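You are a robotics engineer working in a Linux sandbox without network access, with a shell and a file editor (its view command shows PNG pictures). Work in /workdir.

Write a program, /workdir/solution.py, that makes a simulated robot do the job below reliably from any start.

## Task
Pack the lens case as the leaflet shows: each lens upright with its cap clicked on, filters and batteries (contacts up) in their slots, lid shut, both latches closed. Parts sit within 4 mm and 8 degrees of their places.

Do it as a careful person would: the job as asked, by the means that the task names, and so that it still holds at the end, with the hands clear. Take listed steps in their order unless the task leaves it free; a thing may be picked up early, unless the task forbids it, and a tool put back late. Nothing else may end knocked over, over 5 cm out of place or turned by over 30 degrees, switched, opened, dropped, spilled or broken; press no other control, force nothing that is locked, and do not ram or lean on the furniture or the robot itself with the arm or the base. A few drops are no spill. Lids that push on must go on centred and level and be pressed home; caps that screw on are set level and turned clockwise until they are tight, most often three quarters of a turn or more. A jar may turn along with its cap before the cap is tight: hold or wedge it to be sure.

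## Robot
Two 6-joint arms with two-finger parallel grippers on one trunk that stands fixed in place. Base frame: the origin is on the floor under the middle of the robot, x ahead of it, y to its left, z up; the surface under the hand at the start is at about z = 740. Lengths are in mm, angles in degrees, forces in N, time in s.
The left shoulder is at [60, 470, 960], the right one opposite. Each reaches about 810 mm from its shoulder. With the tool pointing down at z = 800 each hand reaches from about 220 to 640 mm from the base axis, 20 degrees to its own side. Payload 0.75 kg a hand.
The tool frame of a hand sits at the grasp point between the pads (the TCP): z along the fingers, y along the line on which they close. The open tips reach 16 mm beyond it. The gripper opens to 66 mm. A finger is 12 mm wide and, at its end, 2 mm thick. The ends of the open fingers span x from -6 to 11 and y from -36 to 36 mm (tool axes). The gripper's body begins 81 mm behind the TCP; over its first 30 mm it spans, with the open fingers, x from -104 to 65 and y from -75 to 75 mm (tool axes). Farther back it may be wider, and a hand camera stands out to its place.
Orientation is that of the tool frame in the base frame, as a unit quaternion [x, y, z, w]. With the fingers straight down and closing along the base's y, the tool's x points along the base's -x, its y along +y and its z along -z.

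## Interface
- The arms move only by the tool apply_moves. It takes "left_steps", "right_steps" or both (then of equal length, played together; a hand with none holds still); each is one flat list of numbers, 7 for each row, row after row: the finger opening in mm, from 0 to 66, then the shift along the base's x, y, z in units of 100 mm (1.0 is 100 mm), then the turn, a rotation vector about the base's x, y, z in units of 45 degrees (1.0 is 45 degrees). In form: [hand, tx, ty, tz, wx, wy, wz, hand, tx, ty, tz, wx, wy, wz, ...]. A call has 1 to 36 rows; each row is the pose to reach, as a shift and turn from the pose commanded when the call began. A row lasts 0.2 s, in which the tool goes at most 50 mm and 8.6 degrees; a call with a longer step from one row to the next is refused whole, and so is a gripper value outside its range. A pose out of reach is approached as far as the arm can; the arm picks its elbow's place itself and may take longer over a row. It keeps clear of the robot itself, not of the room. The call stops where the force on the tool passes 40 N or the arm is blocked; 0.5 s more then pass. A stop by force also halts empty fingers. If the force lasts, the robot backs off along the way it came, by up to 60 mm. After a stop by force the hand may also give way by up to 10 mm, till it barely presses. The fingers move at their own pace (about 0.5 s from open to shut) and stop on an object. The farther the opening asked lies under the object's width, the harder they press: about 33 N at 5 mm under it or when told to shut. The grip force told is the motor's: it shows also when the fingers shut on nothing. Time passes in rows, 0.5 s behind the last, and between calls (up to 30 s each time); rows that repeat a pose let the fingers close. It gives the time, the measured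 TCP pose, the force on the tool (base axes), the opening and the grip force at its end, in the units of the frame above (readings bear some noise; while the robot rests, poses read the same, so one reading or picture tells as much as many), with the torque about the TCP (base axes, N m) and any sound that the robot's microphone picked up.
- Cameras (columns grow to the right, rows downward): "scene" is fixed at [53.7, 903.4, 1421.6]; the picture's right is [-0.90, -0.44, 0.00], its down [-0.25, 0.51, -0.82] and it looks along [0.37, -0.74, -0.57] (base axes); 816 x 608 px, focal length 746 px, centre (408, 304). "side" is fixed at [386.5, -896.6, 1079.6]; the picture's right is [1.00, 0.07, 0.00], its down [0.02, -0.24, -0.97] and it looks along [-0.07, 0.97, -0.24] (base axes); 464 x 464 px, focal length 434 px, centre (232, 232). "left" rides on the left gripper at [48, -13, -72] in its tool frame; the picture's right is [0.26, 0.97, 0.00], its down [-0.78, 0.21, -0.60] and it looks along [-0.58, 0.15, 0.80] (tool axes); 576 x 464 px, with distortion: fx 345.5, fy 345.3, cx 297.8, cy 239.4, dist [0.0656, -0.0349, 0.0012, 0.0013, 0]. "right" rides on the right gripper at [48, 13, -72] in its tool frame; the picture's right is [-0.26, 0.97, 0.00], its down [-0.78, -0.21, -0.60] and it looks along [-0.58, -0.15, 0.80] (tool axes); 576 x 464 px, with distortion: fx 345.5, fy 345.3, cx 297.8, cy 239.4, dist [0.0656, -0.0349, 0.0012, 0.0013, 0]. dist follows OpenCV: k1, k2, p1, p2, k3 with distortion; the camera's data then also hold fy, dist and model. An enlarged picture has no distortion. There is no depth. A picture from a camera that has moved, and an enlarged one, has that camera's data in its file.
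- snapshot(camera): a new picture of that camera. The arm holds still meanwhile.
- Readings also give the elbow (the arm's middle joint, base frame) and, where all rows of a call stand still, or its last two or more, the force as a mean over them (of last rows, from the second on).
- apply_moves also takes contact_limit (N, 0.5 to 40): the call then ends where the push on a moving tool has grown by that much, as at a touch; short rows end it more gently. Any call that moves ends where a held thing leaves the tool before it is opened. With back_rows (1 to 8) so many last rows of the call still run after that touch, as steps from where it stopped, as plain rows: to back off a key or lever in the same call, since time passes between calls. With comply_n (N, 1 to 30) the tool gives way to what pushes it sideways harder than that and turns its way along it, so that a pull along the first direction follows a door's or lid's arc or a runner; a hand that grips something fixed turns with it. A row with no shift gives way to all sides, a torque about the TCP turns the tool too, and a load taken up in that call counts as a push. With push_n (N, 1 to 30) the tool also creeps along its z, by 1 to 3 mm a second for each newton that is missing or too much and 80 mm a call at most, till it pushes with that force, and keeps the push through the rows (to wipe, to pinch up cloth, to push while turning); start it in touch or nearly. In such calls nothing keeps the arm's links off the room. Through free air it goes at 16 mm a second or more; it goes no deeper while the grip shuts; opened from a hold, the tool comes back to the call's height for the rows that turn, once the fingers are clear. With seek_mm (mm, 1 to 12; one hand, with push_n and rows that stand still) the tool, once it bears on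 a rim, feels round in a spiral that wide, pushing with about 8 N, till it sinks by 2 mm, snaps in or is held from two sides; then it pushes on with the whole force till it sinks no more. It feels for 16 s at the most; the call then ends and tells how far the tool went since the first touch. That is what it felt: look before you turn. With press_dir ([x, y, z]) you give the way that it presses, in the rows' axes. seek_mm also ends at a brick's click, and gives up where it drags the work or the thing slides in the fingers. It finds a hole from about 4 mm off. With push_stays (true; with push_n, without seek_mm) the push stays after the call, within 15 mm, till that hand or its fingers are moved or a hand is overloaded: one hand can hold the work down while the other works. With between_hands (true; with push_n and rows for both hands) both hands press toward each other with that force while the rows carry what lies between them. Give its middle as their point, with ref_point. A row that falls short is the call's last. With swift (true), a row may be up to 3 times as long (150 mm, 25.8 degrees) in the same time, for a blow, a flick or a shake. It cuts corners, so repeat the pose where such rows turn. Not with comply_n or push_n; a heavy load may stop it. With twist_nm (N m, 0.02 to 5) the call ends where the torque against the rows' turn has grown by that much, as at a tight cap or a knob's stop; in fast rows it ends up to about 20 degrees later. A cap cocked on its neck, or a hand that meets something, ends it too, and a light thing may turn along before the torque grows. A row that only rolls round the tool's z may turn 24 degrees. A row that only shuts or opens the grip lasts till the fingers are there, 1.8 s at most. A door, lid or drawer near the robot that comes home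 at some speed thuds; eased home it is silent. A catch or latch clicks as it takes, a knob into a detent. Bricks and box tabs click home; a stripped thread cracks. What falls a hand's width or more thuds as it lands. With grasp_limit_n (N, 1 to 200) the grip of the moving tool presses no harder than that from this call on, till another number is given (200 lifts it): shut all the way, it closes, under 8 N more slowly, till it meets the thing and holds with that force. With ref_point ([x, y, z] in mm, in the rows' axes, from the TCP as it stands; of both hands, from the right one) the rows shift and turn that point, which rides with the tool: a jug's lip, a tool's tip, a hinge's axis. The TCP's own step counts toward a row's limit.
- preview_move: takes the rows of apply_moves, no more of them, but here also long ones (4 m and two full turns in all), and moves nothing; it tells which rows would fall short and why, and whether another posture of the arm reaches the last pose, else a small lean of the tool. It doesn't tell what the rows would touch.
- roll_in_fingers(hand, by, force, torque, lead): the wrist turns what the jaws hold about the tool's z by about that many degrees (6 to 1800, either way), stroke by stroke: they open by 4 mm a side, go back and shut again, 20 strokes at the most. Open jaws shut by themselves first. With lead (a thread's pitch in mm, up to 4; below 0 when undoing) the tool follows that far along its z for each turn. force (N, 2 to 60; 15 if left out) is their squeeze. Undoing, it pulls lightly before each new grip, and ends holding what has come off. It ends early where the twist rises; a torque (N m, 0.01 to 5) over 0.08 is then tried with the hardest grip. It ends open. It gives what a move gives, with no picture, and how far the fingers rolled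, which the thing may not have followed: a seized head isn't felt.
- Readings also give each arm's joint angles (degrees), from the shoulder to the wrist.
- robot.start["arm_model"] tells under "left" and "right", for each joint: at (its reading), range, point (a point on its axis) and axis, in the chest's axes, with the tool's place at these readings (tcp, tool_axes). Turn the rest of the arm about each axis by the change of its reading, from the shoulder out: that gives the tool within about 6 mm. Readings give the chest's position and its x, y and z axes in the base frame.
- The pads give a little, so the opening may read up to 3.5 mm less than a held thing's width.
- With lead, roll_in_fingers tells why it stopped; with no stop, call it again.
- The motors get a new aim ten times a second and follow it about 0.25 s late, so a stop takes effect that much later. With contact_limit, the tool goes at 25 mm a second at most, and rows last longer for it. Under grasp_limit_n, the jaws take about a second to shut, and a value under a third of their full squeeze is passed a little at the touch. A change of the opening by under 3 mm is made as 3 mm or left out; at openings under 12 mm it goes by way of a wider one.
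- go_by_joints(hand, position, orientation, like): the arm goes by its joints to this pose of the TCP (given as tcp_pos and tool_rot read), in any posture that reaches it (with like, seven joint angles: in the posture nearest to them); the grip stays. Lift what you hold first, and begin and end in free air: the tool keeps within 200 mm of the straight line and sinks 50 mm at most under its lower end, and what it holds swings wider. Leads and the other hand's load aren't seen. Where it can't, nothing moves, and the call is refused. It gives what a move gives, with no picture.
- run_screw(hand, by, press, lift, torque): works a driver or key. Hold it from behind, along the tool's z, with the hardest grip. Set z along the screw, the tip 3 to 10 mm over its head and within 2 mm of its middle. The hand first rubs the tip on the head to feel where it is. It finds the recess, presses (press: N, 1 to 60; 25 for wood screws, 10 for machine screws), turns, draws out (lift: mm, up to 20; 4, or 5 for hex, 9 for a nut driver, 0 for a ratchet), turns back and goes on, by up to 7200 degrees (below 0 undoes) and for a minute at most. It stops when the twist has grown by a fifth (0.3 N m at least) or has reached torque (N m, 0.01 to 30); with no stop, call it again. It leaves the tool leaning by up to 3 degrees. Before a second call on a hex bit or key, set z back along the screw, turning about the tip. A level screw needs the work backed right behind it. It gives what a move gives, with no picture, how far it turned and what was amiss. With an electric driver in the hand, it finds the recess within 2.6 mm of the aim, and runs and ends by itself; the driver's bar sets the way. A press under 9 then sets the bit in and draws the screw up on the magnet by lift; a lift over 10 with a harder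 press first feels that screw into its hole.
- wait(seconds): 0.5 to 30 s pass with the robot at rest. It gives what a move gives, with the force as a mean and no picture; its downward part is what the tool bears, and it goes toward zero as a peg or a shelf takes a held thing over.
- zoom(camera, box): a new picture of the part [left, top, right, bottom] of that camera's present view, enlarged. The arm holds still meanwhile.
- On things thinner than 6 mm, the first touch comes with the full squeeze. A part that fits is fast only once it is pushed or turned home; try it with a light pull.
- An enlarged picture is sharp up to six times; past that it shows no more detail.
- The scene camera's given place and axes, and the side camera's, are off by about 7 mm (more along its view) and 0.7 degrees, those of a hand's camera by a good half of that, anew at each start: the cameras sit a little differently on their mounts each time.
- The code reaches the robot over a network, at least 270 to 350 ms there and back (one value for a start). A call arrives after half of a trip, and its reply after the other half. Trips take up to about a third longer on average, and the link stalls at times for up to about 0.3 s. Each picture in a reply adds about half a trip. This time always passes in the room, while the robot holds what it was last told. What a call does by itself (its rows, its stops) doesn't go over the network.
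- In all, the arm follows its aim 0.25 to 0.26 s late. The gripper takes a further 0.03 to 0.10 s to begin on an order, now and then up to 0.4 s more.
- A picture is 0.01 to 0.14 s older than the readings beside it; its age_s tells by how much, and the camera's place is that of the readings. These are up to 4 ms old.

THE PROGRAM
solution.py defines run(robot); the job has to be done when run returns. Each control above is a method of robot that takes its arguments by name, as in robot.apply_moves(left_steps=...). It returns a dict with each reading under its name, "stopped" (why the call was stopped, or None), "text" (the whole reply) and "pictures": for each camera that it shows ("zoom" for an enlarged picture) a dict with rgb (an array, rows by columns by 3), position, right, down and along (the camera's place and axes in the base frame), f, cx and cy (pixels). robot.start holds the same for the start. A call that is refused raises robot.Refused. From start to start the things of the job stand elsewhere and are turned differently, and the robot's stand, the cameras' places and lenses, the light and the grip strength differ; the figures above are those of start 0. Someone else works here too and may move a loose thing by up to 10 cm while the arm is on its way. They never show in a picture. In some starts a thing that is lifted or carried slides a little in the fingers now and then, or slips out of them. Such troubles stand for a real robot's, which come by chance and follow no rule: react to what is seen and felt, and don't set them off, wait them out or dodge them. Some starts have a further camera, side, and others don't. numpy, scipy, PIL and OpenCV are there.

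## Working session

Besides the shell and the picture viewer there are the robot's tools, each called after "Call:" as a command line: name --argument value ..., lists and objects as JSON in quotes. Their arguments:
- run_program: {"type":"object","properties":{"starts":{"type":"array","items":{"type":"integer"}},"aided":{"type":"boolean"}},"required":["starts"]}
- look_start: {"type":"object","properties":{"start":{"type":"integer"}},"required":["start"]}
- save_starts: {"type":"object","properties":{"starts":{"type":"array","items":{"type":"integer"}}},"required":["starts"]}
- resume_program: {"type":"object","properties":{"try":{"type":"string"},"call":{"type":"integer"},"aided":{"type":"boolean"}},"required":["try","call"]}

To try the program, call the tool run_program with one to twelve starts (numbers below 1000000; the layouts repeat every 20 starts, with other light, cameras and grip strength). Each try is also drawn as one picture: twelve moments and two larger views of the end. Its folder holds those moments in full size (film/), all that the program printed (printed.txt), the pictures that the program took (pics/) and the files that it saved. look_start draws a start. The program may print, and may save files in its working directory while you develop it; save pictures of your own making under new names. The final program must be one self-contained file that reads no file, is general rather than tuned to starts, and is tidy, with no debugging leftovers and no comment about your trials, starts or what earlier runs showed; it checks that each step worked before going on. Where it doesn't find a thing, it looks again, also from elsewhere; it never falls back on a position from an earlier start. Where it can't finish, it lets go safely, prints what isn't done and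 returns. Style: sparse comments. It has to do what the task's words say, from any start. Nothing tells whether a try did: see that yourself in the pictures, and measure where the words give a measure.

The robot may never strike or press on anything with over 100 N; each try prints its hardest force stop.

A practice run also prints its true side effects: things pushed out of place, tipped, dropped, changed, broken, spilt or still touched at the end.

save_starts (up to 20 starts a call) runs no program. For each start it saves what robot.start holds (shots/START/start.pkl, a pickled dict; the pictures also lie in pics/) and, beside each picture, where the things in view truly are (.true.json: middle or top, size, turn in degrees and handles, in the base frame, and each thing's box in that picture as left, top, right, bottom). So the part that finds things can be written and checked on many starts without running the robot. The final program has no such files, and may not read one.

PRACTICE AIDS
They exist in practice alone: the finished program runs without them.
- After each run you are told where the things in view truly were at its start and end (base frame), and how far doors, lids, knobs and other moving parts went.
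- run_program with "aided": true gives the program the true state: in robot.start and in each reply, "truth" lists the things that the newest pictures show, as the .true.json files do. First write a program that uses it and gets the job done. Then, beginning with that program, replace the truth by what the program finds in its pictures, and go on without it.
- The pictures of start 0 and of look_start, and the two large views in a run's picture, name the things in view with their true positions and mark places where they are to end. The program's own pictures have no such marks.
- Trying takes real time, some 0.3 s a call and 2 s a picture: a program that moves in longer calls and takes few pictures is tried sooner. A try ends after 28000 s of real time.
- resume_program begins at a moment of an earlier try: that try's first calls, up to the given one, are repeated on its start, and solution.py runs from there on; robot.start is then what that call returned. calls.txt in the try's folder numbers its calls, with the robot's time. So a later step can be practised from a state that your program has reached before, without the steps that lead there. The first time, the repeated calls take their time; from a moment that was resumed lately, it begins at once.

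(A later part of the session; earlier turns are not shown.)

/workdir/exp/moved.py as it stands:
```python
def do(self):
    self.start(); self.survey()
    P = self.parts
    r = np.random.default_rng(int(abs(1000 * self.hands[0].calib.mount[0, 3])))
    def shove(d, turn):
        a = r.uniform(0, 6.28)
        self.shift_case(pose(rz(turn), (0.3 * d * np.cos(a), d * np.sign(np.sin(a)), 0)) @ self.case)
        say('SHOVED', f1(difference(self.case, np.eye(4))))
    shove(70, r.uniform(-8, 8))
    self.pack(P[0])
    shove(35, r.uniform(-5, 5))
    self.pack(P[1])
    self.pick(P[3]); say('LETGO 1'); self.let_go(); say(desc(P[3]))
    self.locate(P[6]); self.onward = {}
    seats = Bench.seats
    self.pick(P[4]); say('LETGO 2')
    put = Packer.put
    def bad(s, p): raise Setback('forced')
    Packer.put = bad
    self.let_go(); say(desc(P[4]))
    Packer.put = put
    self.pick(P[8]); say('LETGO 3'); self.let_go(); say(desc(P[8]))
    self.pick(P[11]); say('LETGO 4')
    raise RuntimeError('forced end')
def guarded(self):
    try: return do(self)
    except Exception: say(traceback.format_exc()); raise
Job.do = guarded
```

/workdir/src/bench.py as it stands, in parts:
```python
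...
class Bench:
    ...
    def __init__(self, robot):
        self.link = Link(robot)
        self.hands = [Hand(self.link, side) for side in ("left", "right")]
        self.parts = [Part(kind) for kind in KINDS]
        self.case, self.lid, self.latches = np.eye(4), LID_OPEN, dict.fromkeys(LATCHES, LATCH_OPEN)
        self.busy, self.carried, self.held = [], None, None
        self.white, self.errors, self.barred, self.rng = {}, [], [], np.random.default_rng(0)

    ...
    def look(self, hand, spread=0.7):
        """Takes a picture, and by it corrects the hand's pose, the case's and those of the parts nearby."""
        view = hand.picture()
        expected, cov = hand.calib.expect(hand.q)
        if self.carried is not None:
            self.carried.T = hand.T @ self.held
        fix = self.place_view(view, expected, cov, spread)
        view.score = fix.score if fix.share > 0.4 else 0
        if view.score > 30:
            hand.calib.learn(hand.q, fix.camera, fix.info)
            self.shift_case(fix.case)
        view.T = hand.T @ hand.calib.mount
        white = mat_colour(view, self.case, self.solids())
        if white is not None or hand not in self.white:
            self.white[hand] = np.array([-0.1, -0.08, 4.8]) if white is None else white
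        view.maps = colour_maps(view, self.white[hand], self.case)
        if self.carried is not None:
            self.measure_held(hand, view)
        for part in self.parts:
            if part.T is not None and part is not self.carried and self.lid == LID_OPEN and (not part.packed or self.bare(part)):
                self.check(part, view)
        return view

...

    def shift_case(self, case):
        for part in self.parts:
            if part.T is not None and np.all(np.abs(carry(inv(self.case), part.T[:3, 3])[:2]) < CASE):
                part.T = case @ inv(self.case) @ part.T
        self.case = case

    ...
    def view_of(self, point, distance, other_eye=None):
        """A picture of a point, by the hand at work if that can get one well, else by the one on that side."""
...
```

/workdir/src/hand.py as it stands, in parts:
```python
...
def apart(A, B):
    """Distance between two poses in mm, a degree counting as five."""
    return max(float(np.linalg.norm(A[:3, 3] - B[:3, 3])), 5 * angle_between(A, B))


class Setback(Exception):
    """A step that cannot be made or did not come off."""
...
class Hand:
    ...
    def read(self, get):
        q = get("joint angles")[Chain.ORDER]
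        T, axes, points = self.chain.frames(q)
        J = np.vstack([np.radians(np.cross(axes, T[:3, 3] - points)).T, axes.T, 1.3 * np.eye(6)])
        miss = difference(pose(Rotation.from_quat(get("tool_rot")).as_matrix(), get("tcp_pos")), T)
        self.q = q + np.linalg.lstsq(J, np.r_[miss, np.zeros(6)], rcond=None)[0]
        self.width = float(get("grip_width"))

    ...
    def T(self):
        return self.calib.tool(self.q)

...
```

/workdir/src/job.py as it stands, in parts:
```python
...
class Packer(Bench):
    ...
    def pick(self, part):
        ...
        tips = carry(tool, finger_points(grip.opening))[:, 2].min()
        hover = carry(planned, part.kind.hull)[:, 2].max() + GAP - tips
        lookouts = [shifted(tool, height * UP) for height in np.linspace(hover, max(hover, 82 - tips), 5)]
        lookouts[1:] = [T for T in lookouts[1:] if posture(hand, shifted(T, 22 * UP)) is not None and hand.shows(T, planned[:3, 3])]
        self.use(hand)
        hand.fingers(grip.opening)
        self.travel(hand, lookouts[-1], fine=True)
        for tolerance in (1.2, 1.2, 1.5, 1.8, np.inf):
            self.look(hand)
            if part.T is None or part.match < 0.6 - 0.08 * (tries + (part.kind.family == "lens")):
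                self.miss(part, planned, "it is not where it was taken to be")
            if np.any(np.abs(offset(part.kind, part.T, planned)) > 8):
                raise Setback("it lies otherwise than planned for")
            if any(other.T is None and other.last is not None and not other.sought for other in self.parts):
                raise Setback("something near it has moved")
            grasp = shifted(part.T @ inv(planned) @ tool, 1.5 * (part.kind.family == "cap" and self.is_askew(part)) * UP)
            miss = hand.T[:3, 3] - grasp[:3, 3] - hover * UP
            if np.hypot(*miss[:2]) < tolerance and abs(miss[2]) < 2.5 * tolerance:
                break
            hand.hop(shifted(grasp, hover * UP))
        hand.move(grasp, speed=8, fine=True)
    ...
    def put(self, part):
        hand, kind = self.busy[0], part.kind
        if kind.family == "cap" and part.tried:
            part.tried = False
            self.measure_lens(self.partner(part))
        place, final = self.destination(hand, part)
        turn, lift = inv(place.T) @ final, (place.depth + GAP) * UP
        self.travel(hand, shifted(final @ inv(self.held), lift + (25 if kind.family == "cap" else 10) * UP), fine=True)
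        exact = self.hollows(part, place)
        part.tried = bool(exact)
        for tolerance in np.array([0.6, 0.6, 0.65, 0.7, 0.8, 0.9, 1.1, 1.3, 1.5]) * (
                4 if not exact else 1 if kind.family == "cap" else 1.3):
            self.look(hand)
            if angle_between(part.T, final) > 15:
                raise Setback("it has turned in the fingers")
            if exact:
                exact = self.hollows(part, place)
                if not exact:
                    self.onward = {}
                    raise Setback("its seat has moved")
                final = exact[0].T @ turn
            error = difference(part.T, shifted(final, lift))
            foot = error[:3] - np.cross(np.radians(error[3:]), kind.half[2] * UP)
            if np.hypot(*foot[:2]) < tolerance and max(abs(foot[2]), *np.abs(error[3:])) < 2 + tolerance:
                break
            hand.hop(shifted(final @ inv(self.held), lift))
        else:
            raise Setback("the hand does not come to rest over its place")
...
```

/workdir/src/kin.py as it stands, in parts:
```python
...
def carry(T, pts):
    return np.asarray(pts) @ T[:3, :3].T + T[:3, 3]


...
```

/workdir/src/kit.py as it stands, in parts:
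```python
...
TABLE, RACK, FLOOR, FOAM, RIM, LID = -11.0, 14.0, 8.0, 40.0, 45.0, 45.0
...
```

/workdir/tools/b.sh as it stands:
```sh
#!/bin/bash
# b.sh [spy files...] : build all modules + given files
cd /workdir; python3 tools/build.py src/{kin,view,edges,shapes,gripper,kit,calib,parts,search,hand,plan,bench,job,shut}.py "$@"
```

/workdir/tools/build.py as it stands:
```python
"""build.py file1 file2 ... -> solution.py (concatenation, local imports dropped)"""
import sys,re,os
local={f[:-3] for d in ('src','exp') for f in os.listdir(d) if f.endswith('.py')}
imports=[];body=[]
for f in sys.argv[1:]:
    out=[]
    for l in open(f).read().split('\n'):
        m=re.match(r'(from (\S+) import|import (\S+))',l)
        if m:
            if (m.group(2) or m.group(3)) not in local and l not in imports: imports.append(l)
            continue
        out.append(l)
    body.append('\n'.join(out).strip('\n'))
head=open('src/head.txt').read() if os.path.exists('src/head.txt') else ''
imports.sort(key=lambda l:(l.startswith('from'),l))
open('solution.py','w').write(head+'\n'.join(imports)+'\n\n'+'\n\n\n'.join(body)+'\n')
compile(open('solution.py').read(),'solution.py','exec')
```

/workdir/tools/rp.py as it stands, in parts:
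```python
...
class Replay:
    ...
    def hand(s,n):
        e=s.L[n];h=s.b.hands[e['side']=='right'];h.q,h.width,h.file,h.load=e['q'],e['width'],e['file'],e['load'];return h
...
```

```bash
cd /workdir; python3 - <<'E'
def sub(p,pairs):
    s=open(p).read()
    for a,b in pairs:
        assert s.count(a)==1,(p,a,s.count(a))
        s=s.replace(a,b)
    open(p,'w').write(s)
sub('src/bench.py',[
('''        self.busy, self.carried, self.held = [], None, None
''','''        self.busy, self.carried, self.held, self.onward, self.astray = [], None, None, {}, False
'''),
('''        view.score = fix.score if fix.share > 0.4 else 0
''','''        self.astray = fix.share < 0.4
        view.score = 0 if self.astray else fix.score
'''),
('''    def shift_case(self, case):
''','''    def find_case_again(self):
        for y in (0, 90, -90):
            if self.astray:
                self.view_of(carry(self.case, (30, y, FOAM)), 280)

    def shift_case(self, case):
        if apart(case, self.case) > 5:
            self.onward = {}
'''),
])
sub('src/job.py',[
('''        if kind.family == "cap" and part.tried:
''','''        self.find_case_again()
        if kind.family == "cap" and part.tried:
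'''),
('''                if not exact:
                    self.onward = {}
''','''                if not exact or self.astray:
                    self.onward = {}
'''),
('''                self.look(hand)

    def let_go''','''                self.look(hand)
        self.find_case_again()

    def let_go'''),
('''            self.look(hand)
            if np.linalg.norm(hand.T[:2, 3] - T[:2, 3]) < tolerance:
''','''            self.look(hand)
            if self.astray:
                raise Setback("the case has moved")
            if np.linalg.norm(hand.T[:2, 3] - T[:2, 3]) < tolerance:
'''),
])
E
cat > tmp/t11.py <<'E'
import glob,re,collections
# contexts of zero-score looks in normal runs
c=collections.Counter();ex=[]
for d in sorted(glob.glob('/workdir/runs/03[01]_*')):
    ctx='start'
    for l in open(d+'/log.txt'):
        for k in (' pick ',' put at','fingers 0 -> ','confirm','search','LID','LATCH','SQUARE'):
            if k in l: ctx=k if k!='fingers 0 -> ' or float(l.split()[5])>5 else 'poise'
        if ' look ' in l:
            z=l.split()[4]=='0';c[ctx,z]+=1
            if z and ctx not in(' pick ','LATCH'): ex.append((d[-11:],l.split()[0],ctx))
print(sorted(c.items()));print(ex[:30])
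E
python3 tmp/t11.py; cat tools/rp.py | head -40
```

```text
[((' pick ', False), 800), ((' pick ', True), 9), ((' put at', False), 1405), (('LID', False), 24), (('confirm', False), 48), (('fingers 0 -> ', False), 337), (('fingers 0 -> ', True), 2), (('poise', False), 145), (('search', False), 59), (('start', False), 312)]
[('030_start41', '73', 'fingers 0 -> '), ('031_start60', '114', 'fingers 0 -> ')]
"""replay helpers: views from a spy log"""
exec(open('/workdir/tools/dev.py').read())
from PIL import Image
from shut import *
def looks(run):
    log=load(run);files=sorted((f for f in glob.glob(f'/workdir/runs/{run}/pics/*.png') if not os.path.basename(f).startswith('000')),key=lambda f:int(os.path.basename(f).split('_')[0]))
    at=dict(zip([e['n'] for e in log if e['kind']=='snapshot'],files))
    return {e['n']:dict(e,file=at.get(e['n'])) for e in log if e['kind']=='look'}
def view_at(run,e):
    base=e['file'][:-4]
    pic=json.load(open(base+'.json'));pic['rgb']=np.array(Image.open(base+'.png').convert('RGB'))
    v=View(pic);v.T=e['mount'];v.blind=v.cover(finger_hulls(e['width']),4);v.T=e['T'];v.maps=colour_maps(v,e["white"],e["case"]);v.e=e
    return v
def bench_at(e):
    b=Job.__new__(Job);b.parts=[Part(k) for k in KINDS];b.case=e['case'];b.lid=e['lid'];b.latches=dict.fromkeys(LATCHES,LATCH_OPEN)
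    for p,T in zip(b.parts,e['parts']): p.T=T
    b.busy=[];b.carried=None if e['carried'] is None else b.parts[e['carried']];b.white={};b.errors=[];b.barred=[]
    return b
def truth_at(run,n):
    o=None;last=[]
    for e in load(run):
        ts=(e.get('r') or {}).get('truth',[])
        for t in ts:
            if t['name']=='lens case' and o is None: o=np.array([t['centre'][0]+6,t['centre'][1],751])
        if ts and e['n']<=n: last=ts
    return [dict(t,p=np.array(t['centre'])-o,kind=kind_of(t['name'])) for t in last if 'size' in t and kind_of(t['name'])]
def show(T): return f"{np.round(T[:3,3],1)} t{np.degrees(np.arccos(np.clip(T[2,2],-1,1))):.1f}"
def pic_of(f):
    pic=json.load(open(f[:-4]+'.json'));pic['rgb']=np.array(Image.open(f).convert('RGB'));return pic
def draw_kit(v,case=np.eye(4)):
    im=(255*(np.clip(v.img,0,255)/255)**0.7).astype(np.uint8).copy()
    for P,c in ((MAT_LINES.P,(255,0,255)),(carry(case,case_outline(v.eye).P),(0,255,255))):
        for p in v.project(P[v.sees(P)]): cv2.circle(im,tuple(np.round(p).astype(int).tolist()),1,c,-1)
    return im
class Replay:
    """a Job whose hands show the logged pictures"""
    def __init__(s,run):
        s.run=run;s.L=looks(run);s.log=load(run);n=int(run.split('start')[1]);s.b=b=bench_at(s.L[min(s.L)]);b.case=np.eye(4);b.hands=[];b.rng=np.random.default_rng(0)
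        files=sorted((f for f in glob.glob(f'/workdir/runs/{run}/pics/*.png') if not os.path.basename(f).startswith('000')),key=lambda f:int(os.path.basename(f).split('_')[0]))
        s.files=dict(zip([e['n'] for e in s.log if e['kind']=='snapshot'],files))
```

```bash
cd /workdir; bash tools/b.sh exp/spy.py exp/moved.py
```

```text
(no output)
```

Call:
run_program --starts '[62,63,69]' --aided true

```text
start 62: the program ran to its end; ended at 297 s after 110 calls; force stops 0; side effects: none; picture: runs/033_start62/film.png
truly, at the start (base frame, mm): wide lens middle [293.0, 234.0, 776.0], turned 47.0 degrees; normal lens middle [313.0, 399.0, 779.0], turned -170.0 degrees; portrait lens middle [416.0, 224.0, 782.0], turned -16.0 degrees; long lens middle [425.0, 345.0, 785.0], turned -90.0 degrees; amber filter middle [330.0, -245.0, 778.0], turned -90.0 degrees; daylight filter middle [330.0, -295.0, 778.0], turned -90.0 degrees; dense filter middle [330.0, -195.0, 778.0], turned -90.0 degrees; camera battery middle [502.0, 371.0, 779.0], turned 161.0 degrees; camera battery middle [331.0, 317.0, 779.0], turned -132.0 degrees; wide lens cap middle [544.0, -366.0, 756.0], turned 66.0 degrees; normal lens cap middle [407.0, -189.0, 756.0], turned -75.0 degrees; portrait lens cap middle [573.0, -190.0, 756.0], turned 158.0 degrees; long lens cap middle [444.0, -327.0, 756.0], turned -147.0 degrees; left case latch middle [287.0, 105.0, 780.0], turned to 75.0 degrees (shut 0.0, open 75.0); right case latch middle [287.0, -65.0, 780.0], turned to 75.0 degrees (shut 0.0, open 75.0); lens case middle [399.0, 20.0, 773.0], turned -90.0 degrees
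truly, at the end (base frame, mm): wide lens middle [433.0, 123.0, 784.0], turned -35.0 degrees; normal lens middle [434.0, 62.0, 787.0], turned 29.0 degrees; portrait lens middle [416.0, 224.0, 782.0], turned -16.0 degrees; long lens middle [351.0, 377.0, 785.0], turned -94.0 degrees; amber filter middle [330.0, -245.0, 778.0], turned -90.0 degrees; daylight filter middle [330.0, -295.0, 778.0], turned -90.0 degrees; dense filter middle [330.0, -195.0, 778.0], turned -90.0 degrees; camera battery middle [502.0, 371.0, 779.0], turned 161.0 degrees; camera battery middle [331.0, 317.0, 779.0], turned -132.0 degrees; wide lens cap middle [544.0, -366.0, 756.0], turned 66.0 degrees; normal lens cap middle [407.0, -189.0, 756.0], turned -75.0 degrees; portrait lens cap middle [573.0, -190.0, 756.0], turned 158.0 degrees; long lens cap middle [444.0, -327.0, 756.0], turned -147.0 degrees; left case latch middle [287.0, 105.0, 780.0], turned to 75.0 degrees (shut 0.0, open 75.0); right case latch middle [287.0, -65.0, 780.0], turned to 75.0 degrees (shut 0.0, open 75.0); white lead middle [640.0, -276.0, 743.0]
truly, parts that move: left case latch turns from 0 (shut) to 75 (open) degrees: 75 at the start, 75 to 75 on the way, 75 at the end; right case latch turns from 0 (shut) to 75 (open) degrees: 75 at the start, 75 to 75 on the way, 75 at the end; lens case lid turns from 0 (shut) to 100 (open) degrees: 100 at the start, 100 to 100 on the way, 100 at the end
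Not done: it is not where it was taken to be; the lid and the latches are open

start 63: the program ran to its end; ended at 434 s after 176 calls; force stops 0; side effects: none; picture: runs/033_start63/film.png
truly, at the start (base frame, mm): wide lens middle [425.0, 245.0, 776.0], turned -90.0 degrees; normal lens middle [528.0, 388.0, 779.0], turned 26.0 degrees; portrait lens middle [504.0, 213.0, 782.0], turned 6.0 degrees; long lens middle [442.0, 393.0, 785.0], turned -23.0 degrees; amber filter middle [330.0, -245.0, 778.0], turned -90.0 degrees; daylight filter middle [330.0, -295.0, 778.0], turned -90.0 degrees; dense filter middle [330.0, -195.0, 778.0], turned -90.0 degrees; camera battery middle [293.0, 380.0, 779.0], turned 167.0 degrees; camera battery middle [373.0, 259.0, 779.0], turned 0.0 degrees; wide lens cap middle [347.0, -372.0, 756.0], turned -110.0 degrees; normal lens cap middle [442.0, -175.0, 756.0], turned 34.0 degrees; portrait lens cap middle [525.0, -205.0, 756.0], turned -90.0 degrees; long lens cap middle [504.0, -300.0, 756.0], turned 5.0 degrees; left case latch middle [287.0, 105.0, 780.0], turned to 75.0 degrees (shut 0.0, open 75.0); right case latch middle [287.0, -65.0, 780.0], turned to 75.0 degrees (shut 0.0, open 75.0); lens case lid middle [552.0, 20.0, 882.0], turned to 100.0 degrees (shut 0.0, open 100.0)
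truly, at the end (base frame, mm): wide lens middle [435.0, 123.0, 784.0], turned -117.0 degrees; normal lens middle [434.0, 61.0, 787.0], turned -16.0 degrees; portrait lens middle [504.0, 213.0, 782.0], turned 6.0 degrees; long lens middle [435.0, 377.0, 785.0], turned -22.0 degrees; amber filter middle [330.0, -245.0, 778.0], turned -90.0 degrees; daylight filter middle [330.0, -295.0, 778.0], turned -90.0 degrees; dense filter middle [330.0, -195.0, 778.0], turned -90.0 degrees; camera battery middle [293.0, 380.0, 779.0], turned 167.0 degrees; camera battery middle [373.0, 259.0, 779.0], turned 0.0 degrees; wide lens cap middle [352.0, -372.0, 756.0], turned -110.0 degrees; normal lens cap middle [442.0, -175.0, 756.0], turned 34.0 degrees; portrait lens cap middle [525.0, -205.0, 756.0], turned -90.0 degrees; long lens cap middle [504.0, -300.0, 756.0], turned 5.0 degrees; leaflet middle [692.0, 393.0, 873.0], turned -87.0 degrees; right case latch middle [288.0, -65.0, 780.0], turned to 75.0 degrees (shut 0.0, open 75.0); left case latch middle [288.0, 105.0, 780.0], turned to 75.0 degrees (shut 0.0, open 75.0)
truly, parts that move: left case latch turns from 0 (shut) to 75 (open) degrees: 75 at the start, 75 to 75 on the way, 75 at the end; right case latch turns from 0 (shut) to 75 (open) degrees: 75 at the start, 75 to 75 on the way, 75 at the end; lens case lid turns from 0 (shut) to 100 (open) degrees: 100 at the start, 100 to 100 on the way, 100 at the end
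Not done: something near it has moved; the lid and the latches are open

start 69: the program ran to its end; ended at 386 s after 157 calls; force stops 0; side effects: none; picture: runs/033_start69/film.png
truly, at the start (base frame, mm): wide lens middle [425.0, 245.0, 776.0], turned -90.0 degrees; normal lens middle [561.0, 358.0, 779.0], turned -167.0 degrees; portrait lens middle [535.0, 275.0, 782.0], turned -131.0 degrees; long lens middle [398.0, 340.0, 785.0], turned -76.0 degrees; amber filter middle [330.0, -245.0, 778.0], turned -90.0 degrees; daylight filter middle [330.0, -295.0, 778.0], turned -90.0 degrees; dense filter middle [330.0, -195.0, 778.0], turned -90.0 degrees; camera battery middle [363.0, 259.0, 779.0], turned 134.0 degrees; camera battery middle [492.0, 371.0, 779.0], turned 42.0 degrees; wide lens cap middle [506.0, -364.0, 756.0], turned 81.0 degrees; normal lens cap middle [436.0, -176.0, 756.0], turned 93.0 degrees; portrait lens cap middle [537.0, -157.0, 756.0], turned 85.0 degrees; long lens cap middle [378.0, -342.0, 756.0], turned -180.0 degrees; left case latch middle [287.0, 105.0, 780.0], turned to 75.0 degrees (shut 0.0, open 75.0); lens case middle [399.0, 20.0, 773.0], turned -90.0 degrees; lens case lid middle [552.0, 20.0, 882.0], turned to 100.0 degrees (shut 0.0, open 100.0)
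truly, at the end (base frame, mm): wide lens middle [446.0, 127.0, 784.0], turned 133.0 degrees; normal lens middle [444.0, 65.0, 787.0], turned -59.0 degrees; portrait lens middle [535.0, 275.0, 782.0], turned -131.0 degrees; long lens middle [437.0, 288.0, 785.0], turned -87.0 degrees; amber filter middle [330.0, -245.0, 778.0], turned -90.0 degrees; daylight filter middle [330.0, -295.0, 778.0], turned -90.0 degrees; dense filter middle [330.0, -195.0, 778.0], turned -90.0 degrees; camera battery middle [363.0, 259.0, 779.0], turned 134.0 degrees; camera battery middle [492.0, 371.0, 779.0], turned 42.0 degrees; wide lens cap middle [510.0, -362.0, 756.0], turned 81.0 degrees; normal lens cap middle [436.0, -176.0, 756.0], turned 93.0 degrees; portrait lens cap middle [537.0, -157.0, 756.0], turned 85.0 degrees; long lens cap middle [378.0, -342.0, 756.0], turned -180.0 degrees; left case latch middle [299.0, 116.0, 780.0], turned to 75.0 degrees (shut 0.0, open 75.0); right case latch middle [290.0, -54.0, 780.0], turned to 75.0 degrees (shut 0.0, open 75.0); white lead middle [640.0, -276.0, 743.0]
truly, parts that move: left case latch turns from 0 (shut) to 75 (open) degrees: 75 at the start, 75 to 75 on the way, 75 at the end; lens case lid turns from 0 (shut) to 100 (open) degrees: 100 at the start, 100 to 100 on the way, 100 at the end; right case latch turns from 0 (shut) to 75 (open) degrees: 75 at the start, 75 to 75 on the way, 75 at the end
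Not done: something near it has moved; the lid and the latches are open
```

```bash
cd /workdir; for s in 62 63 69; do echo == $s; grep "SETBACK\|!!" runs/033_start$s/log.txt | cut -c1-110; grep -v "hop\|plan\|travel\|^ *File\|^    [a-z^]\|^  *\^\|^$\|Traceback" runs/033_start$s/log.txt | cut -c1-5,12-140 | tail -11 | head -9; done
```

```text
== 62
  56    152  SETBACK ('its seat has moved', ['pack', 'put'])
  88    237  SETBACK ('its seat has moved', ['pack', 'put'])
 105      look l 109 d0.1/0.0 case[0.1, 0.2, -0.0] gl0.66/0.2/0.5 bl0.69/-0.1/0.8 
 105   confirm e0.68 off [1.0, 0.3, 0.9] blue lens [28.7, 41.9, 36.2] t0.4 true [29.0, 42.0, 36.0] t0
 105  DONE blue lens [28.7, 41.9, 36.2] t0.4 true [29.0, 42.0, 36.0] t0
 105   pick red lens [19.9, 324.8, 34.0] t0.2 true [20.0, 325.0, 34.0] t0
 106     fingers 66 -> 65.7 at [26.4, 40.2, 100.1]
 109      look l 49 d0.7/0.1 case[0.1, 0.2, -0.0] yl0.80/0.6/0.5 rl0.08/-0.2/0.8 b0.92/0.5/1.0 
          ~~^^^^^^
    ~~~^^^^^^
    ~~~^^^^^^^^^^^^^^^^^^^^^^^^^^^^^^^^^^^^^^^^^^^^^^^^^^^^^
== 63
  52    152  SETBACK ('its seat has moved', ['pack', 'put'])
 100    267  SETBACK ('the hand does not come to rest over its place', ['pack', 'put'])
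 105    275  SETBACK ('its seat has moved', ['pack', 'put'])
 167    414  SETBACK ('forced', ['let_go', 'bad'])
 167   SETBACK ('forced', ['let_go', 'bad'])
 170     fingers 66 -> 65.5 at [-38.7, -391.9, 61.4]
 171      look r 50 d0.4/0.0 case[0.9, 0.2, -0.1]  
 171  green cap None true [-53.0, -392.0, 5.0] t0
 171   pick amber filter [-74.9, -265.0, 26.8] t0.3 true [-75.0, -265.0, 27.0] t0
 172     fingers 64 -> 65.5 at [-38.6, -391.5, 61.6]
 175      look r 55 d0.4/0.2 case[0.9, 0.2, -0.1] af0.88/0.6/0.6 bf0.88/-0.0/0.7 
          ~~^^^^^^
    ~~~^^^^^^
== 69
  59    158  SETBACK ('its seat has moved', ['pack', 'put'])
  89    230  SETBACK ('its seat has moved', ['pack', 'put'])
  94    242  SETBACK ('its seat has moved', ['pack', 'put'])
 148    367  SETBACK ('forced', ['let_go', 'bad'])
 148   SETBACK ('forced', ['let_go', 'bad'])
 151     fingers 66 -> 65.6 at [112.2, -384.7, 74.4]
 152      look r 187 d0.7/0.1 case[7.1, 5.0, -3.0] rc0.62/0.0/0.4 
 152  green cap None true [105.0, -382.0, 5.0] t0
 152   pick amber filter [-75.1, -264.7, 26.7] t0.3 true [-75.0, -265.0, 27.0] t0
 153     fingers 64 -> 65.6 at [113.0, -385.1, 75.7]
 156      look r 137 d0.3/0.1 case[7.1, 5.0, -3.0] rc0.92/0.8/0.6 af0.66/0.7/0.7 bf0.67/0.0/0.7 gf0.75/0.5/0.7 
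          ~~^^^^^^
    ~~~^^^^^^
```

```bash
cd /workdir; bash tools/b.sh; cp -r src old/src7; cp solution.py old/solution_v7.py; wc -l solution.py; awk 'length>130' solution.py | wc -l; ls runs/031_start43; sed -n '190,193p' runs/031_start43/calls.txt | cut -c1-200; grep -c snap runs/031_start43/calls.txt; ls runs/031_start43/film | head -20
```

```text
2318 solution.py
5
calls.txt
film
film.png
log.pkl
log.txt
pics
printed.txt
solution.py
190 476.4 s apply_moves
191 476.8 s snapshot
192 478.1 s apply_moves
193 479.8 s apply_moves
128
00_0s.png
01_44s.png
02_77s.png
03_139s.png
04_205s.png
05_258s.png
06_361s.png
07_459s.png
08_630s.png
09_869s.png
10_964s.png
11_1093s.png
```

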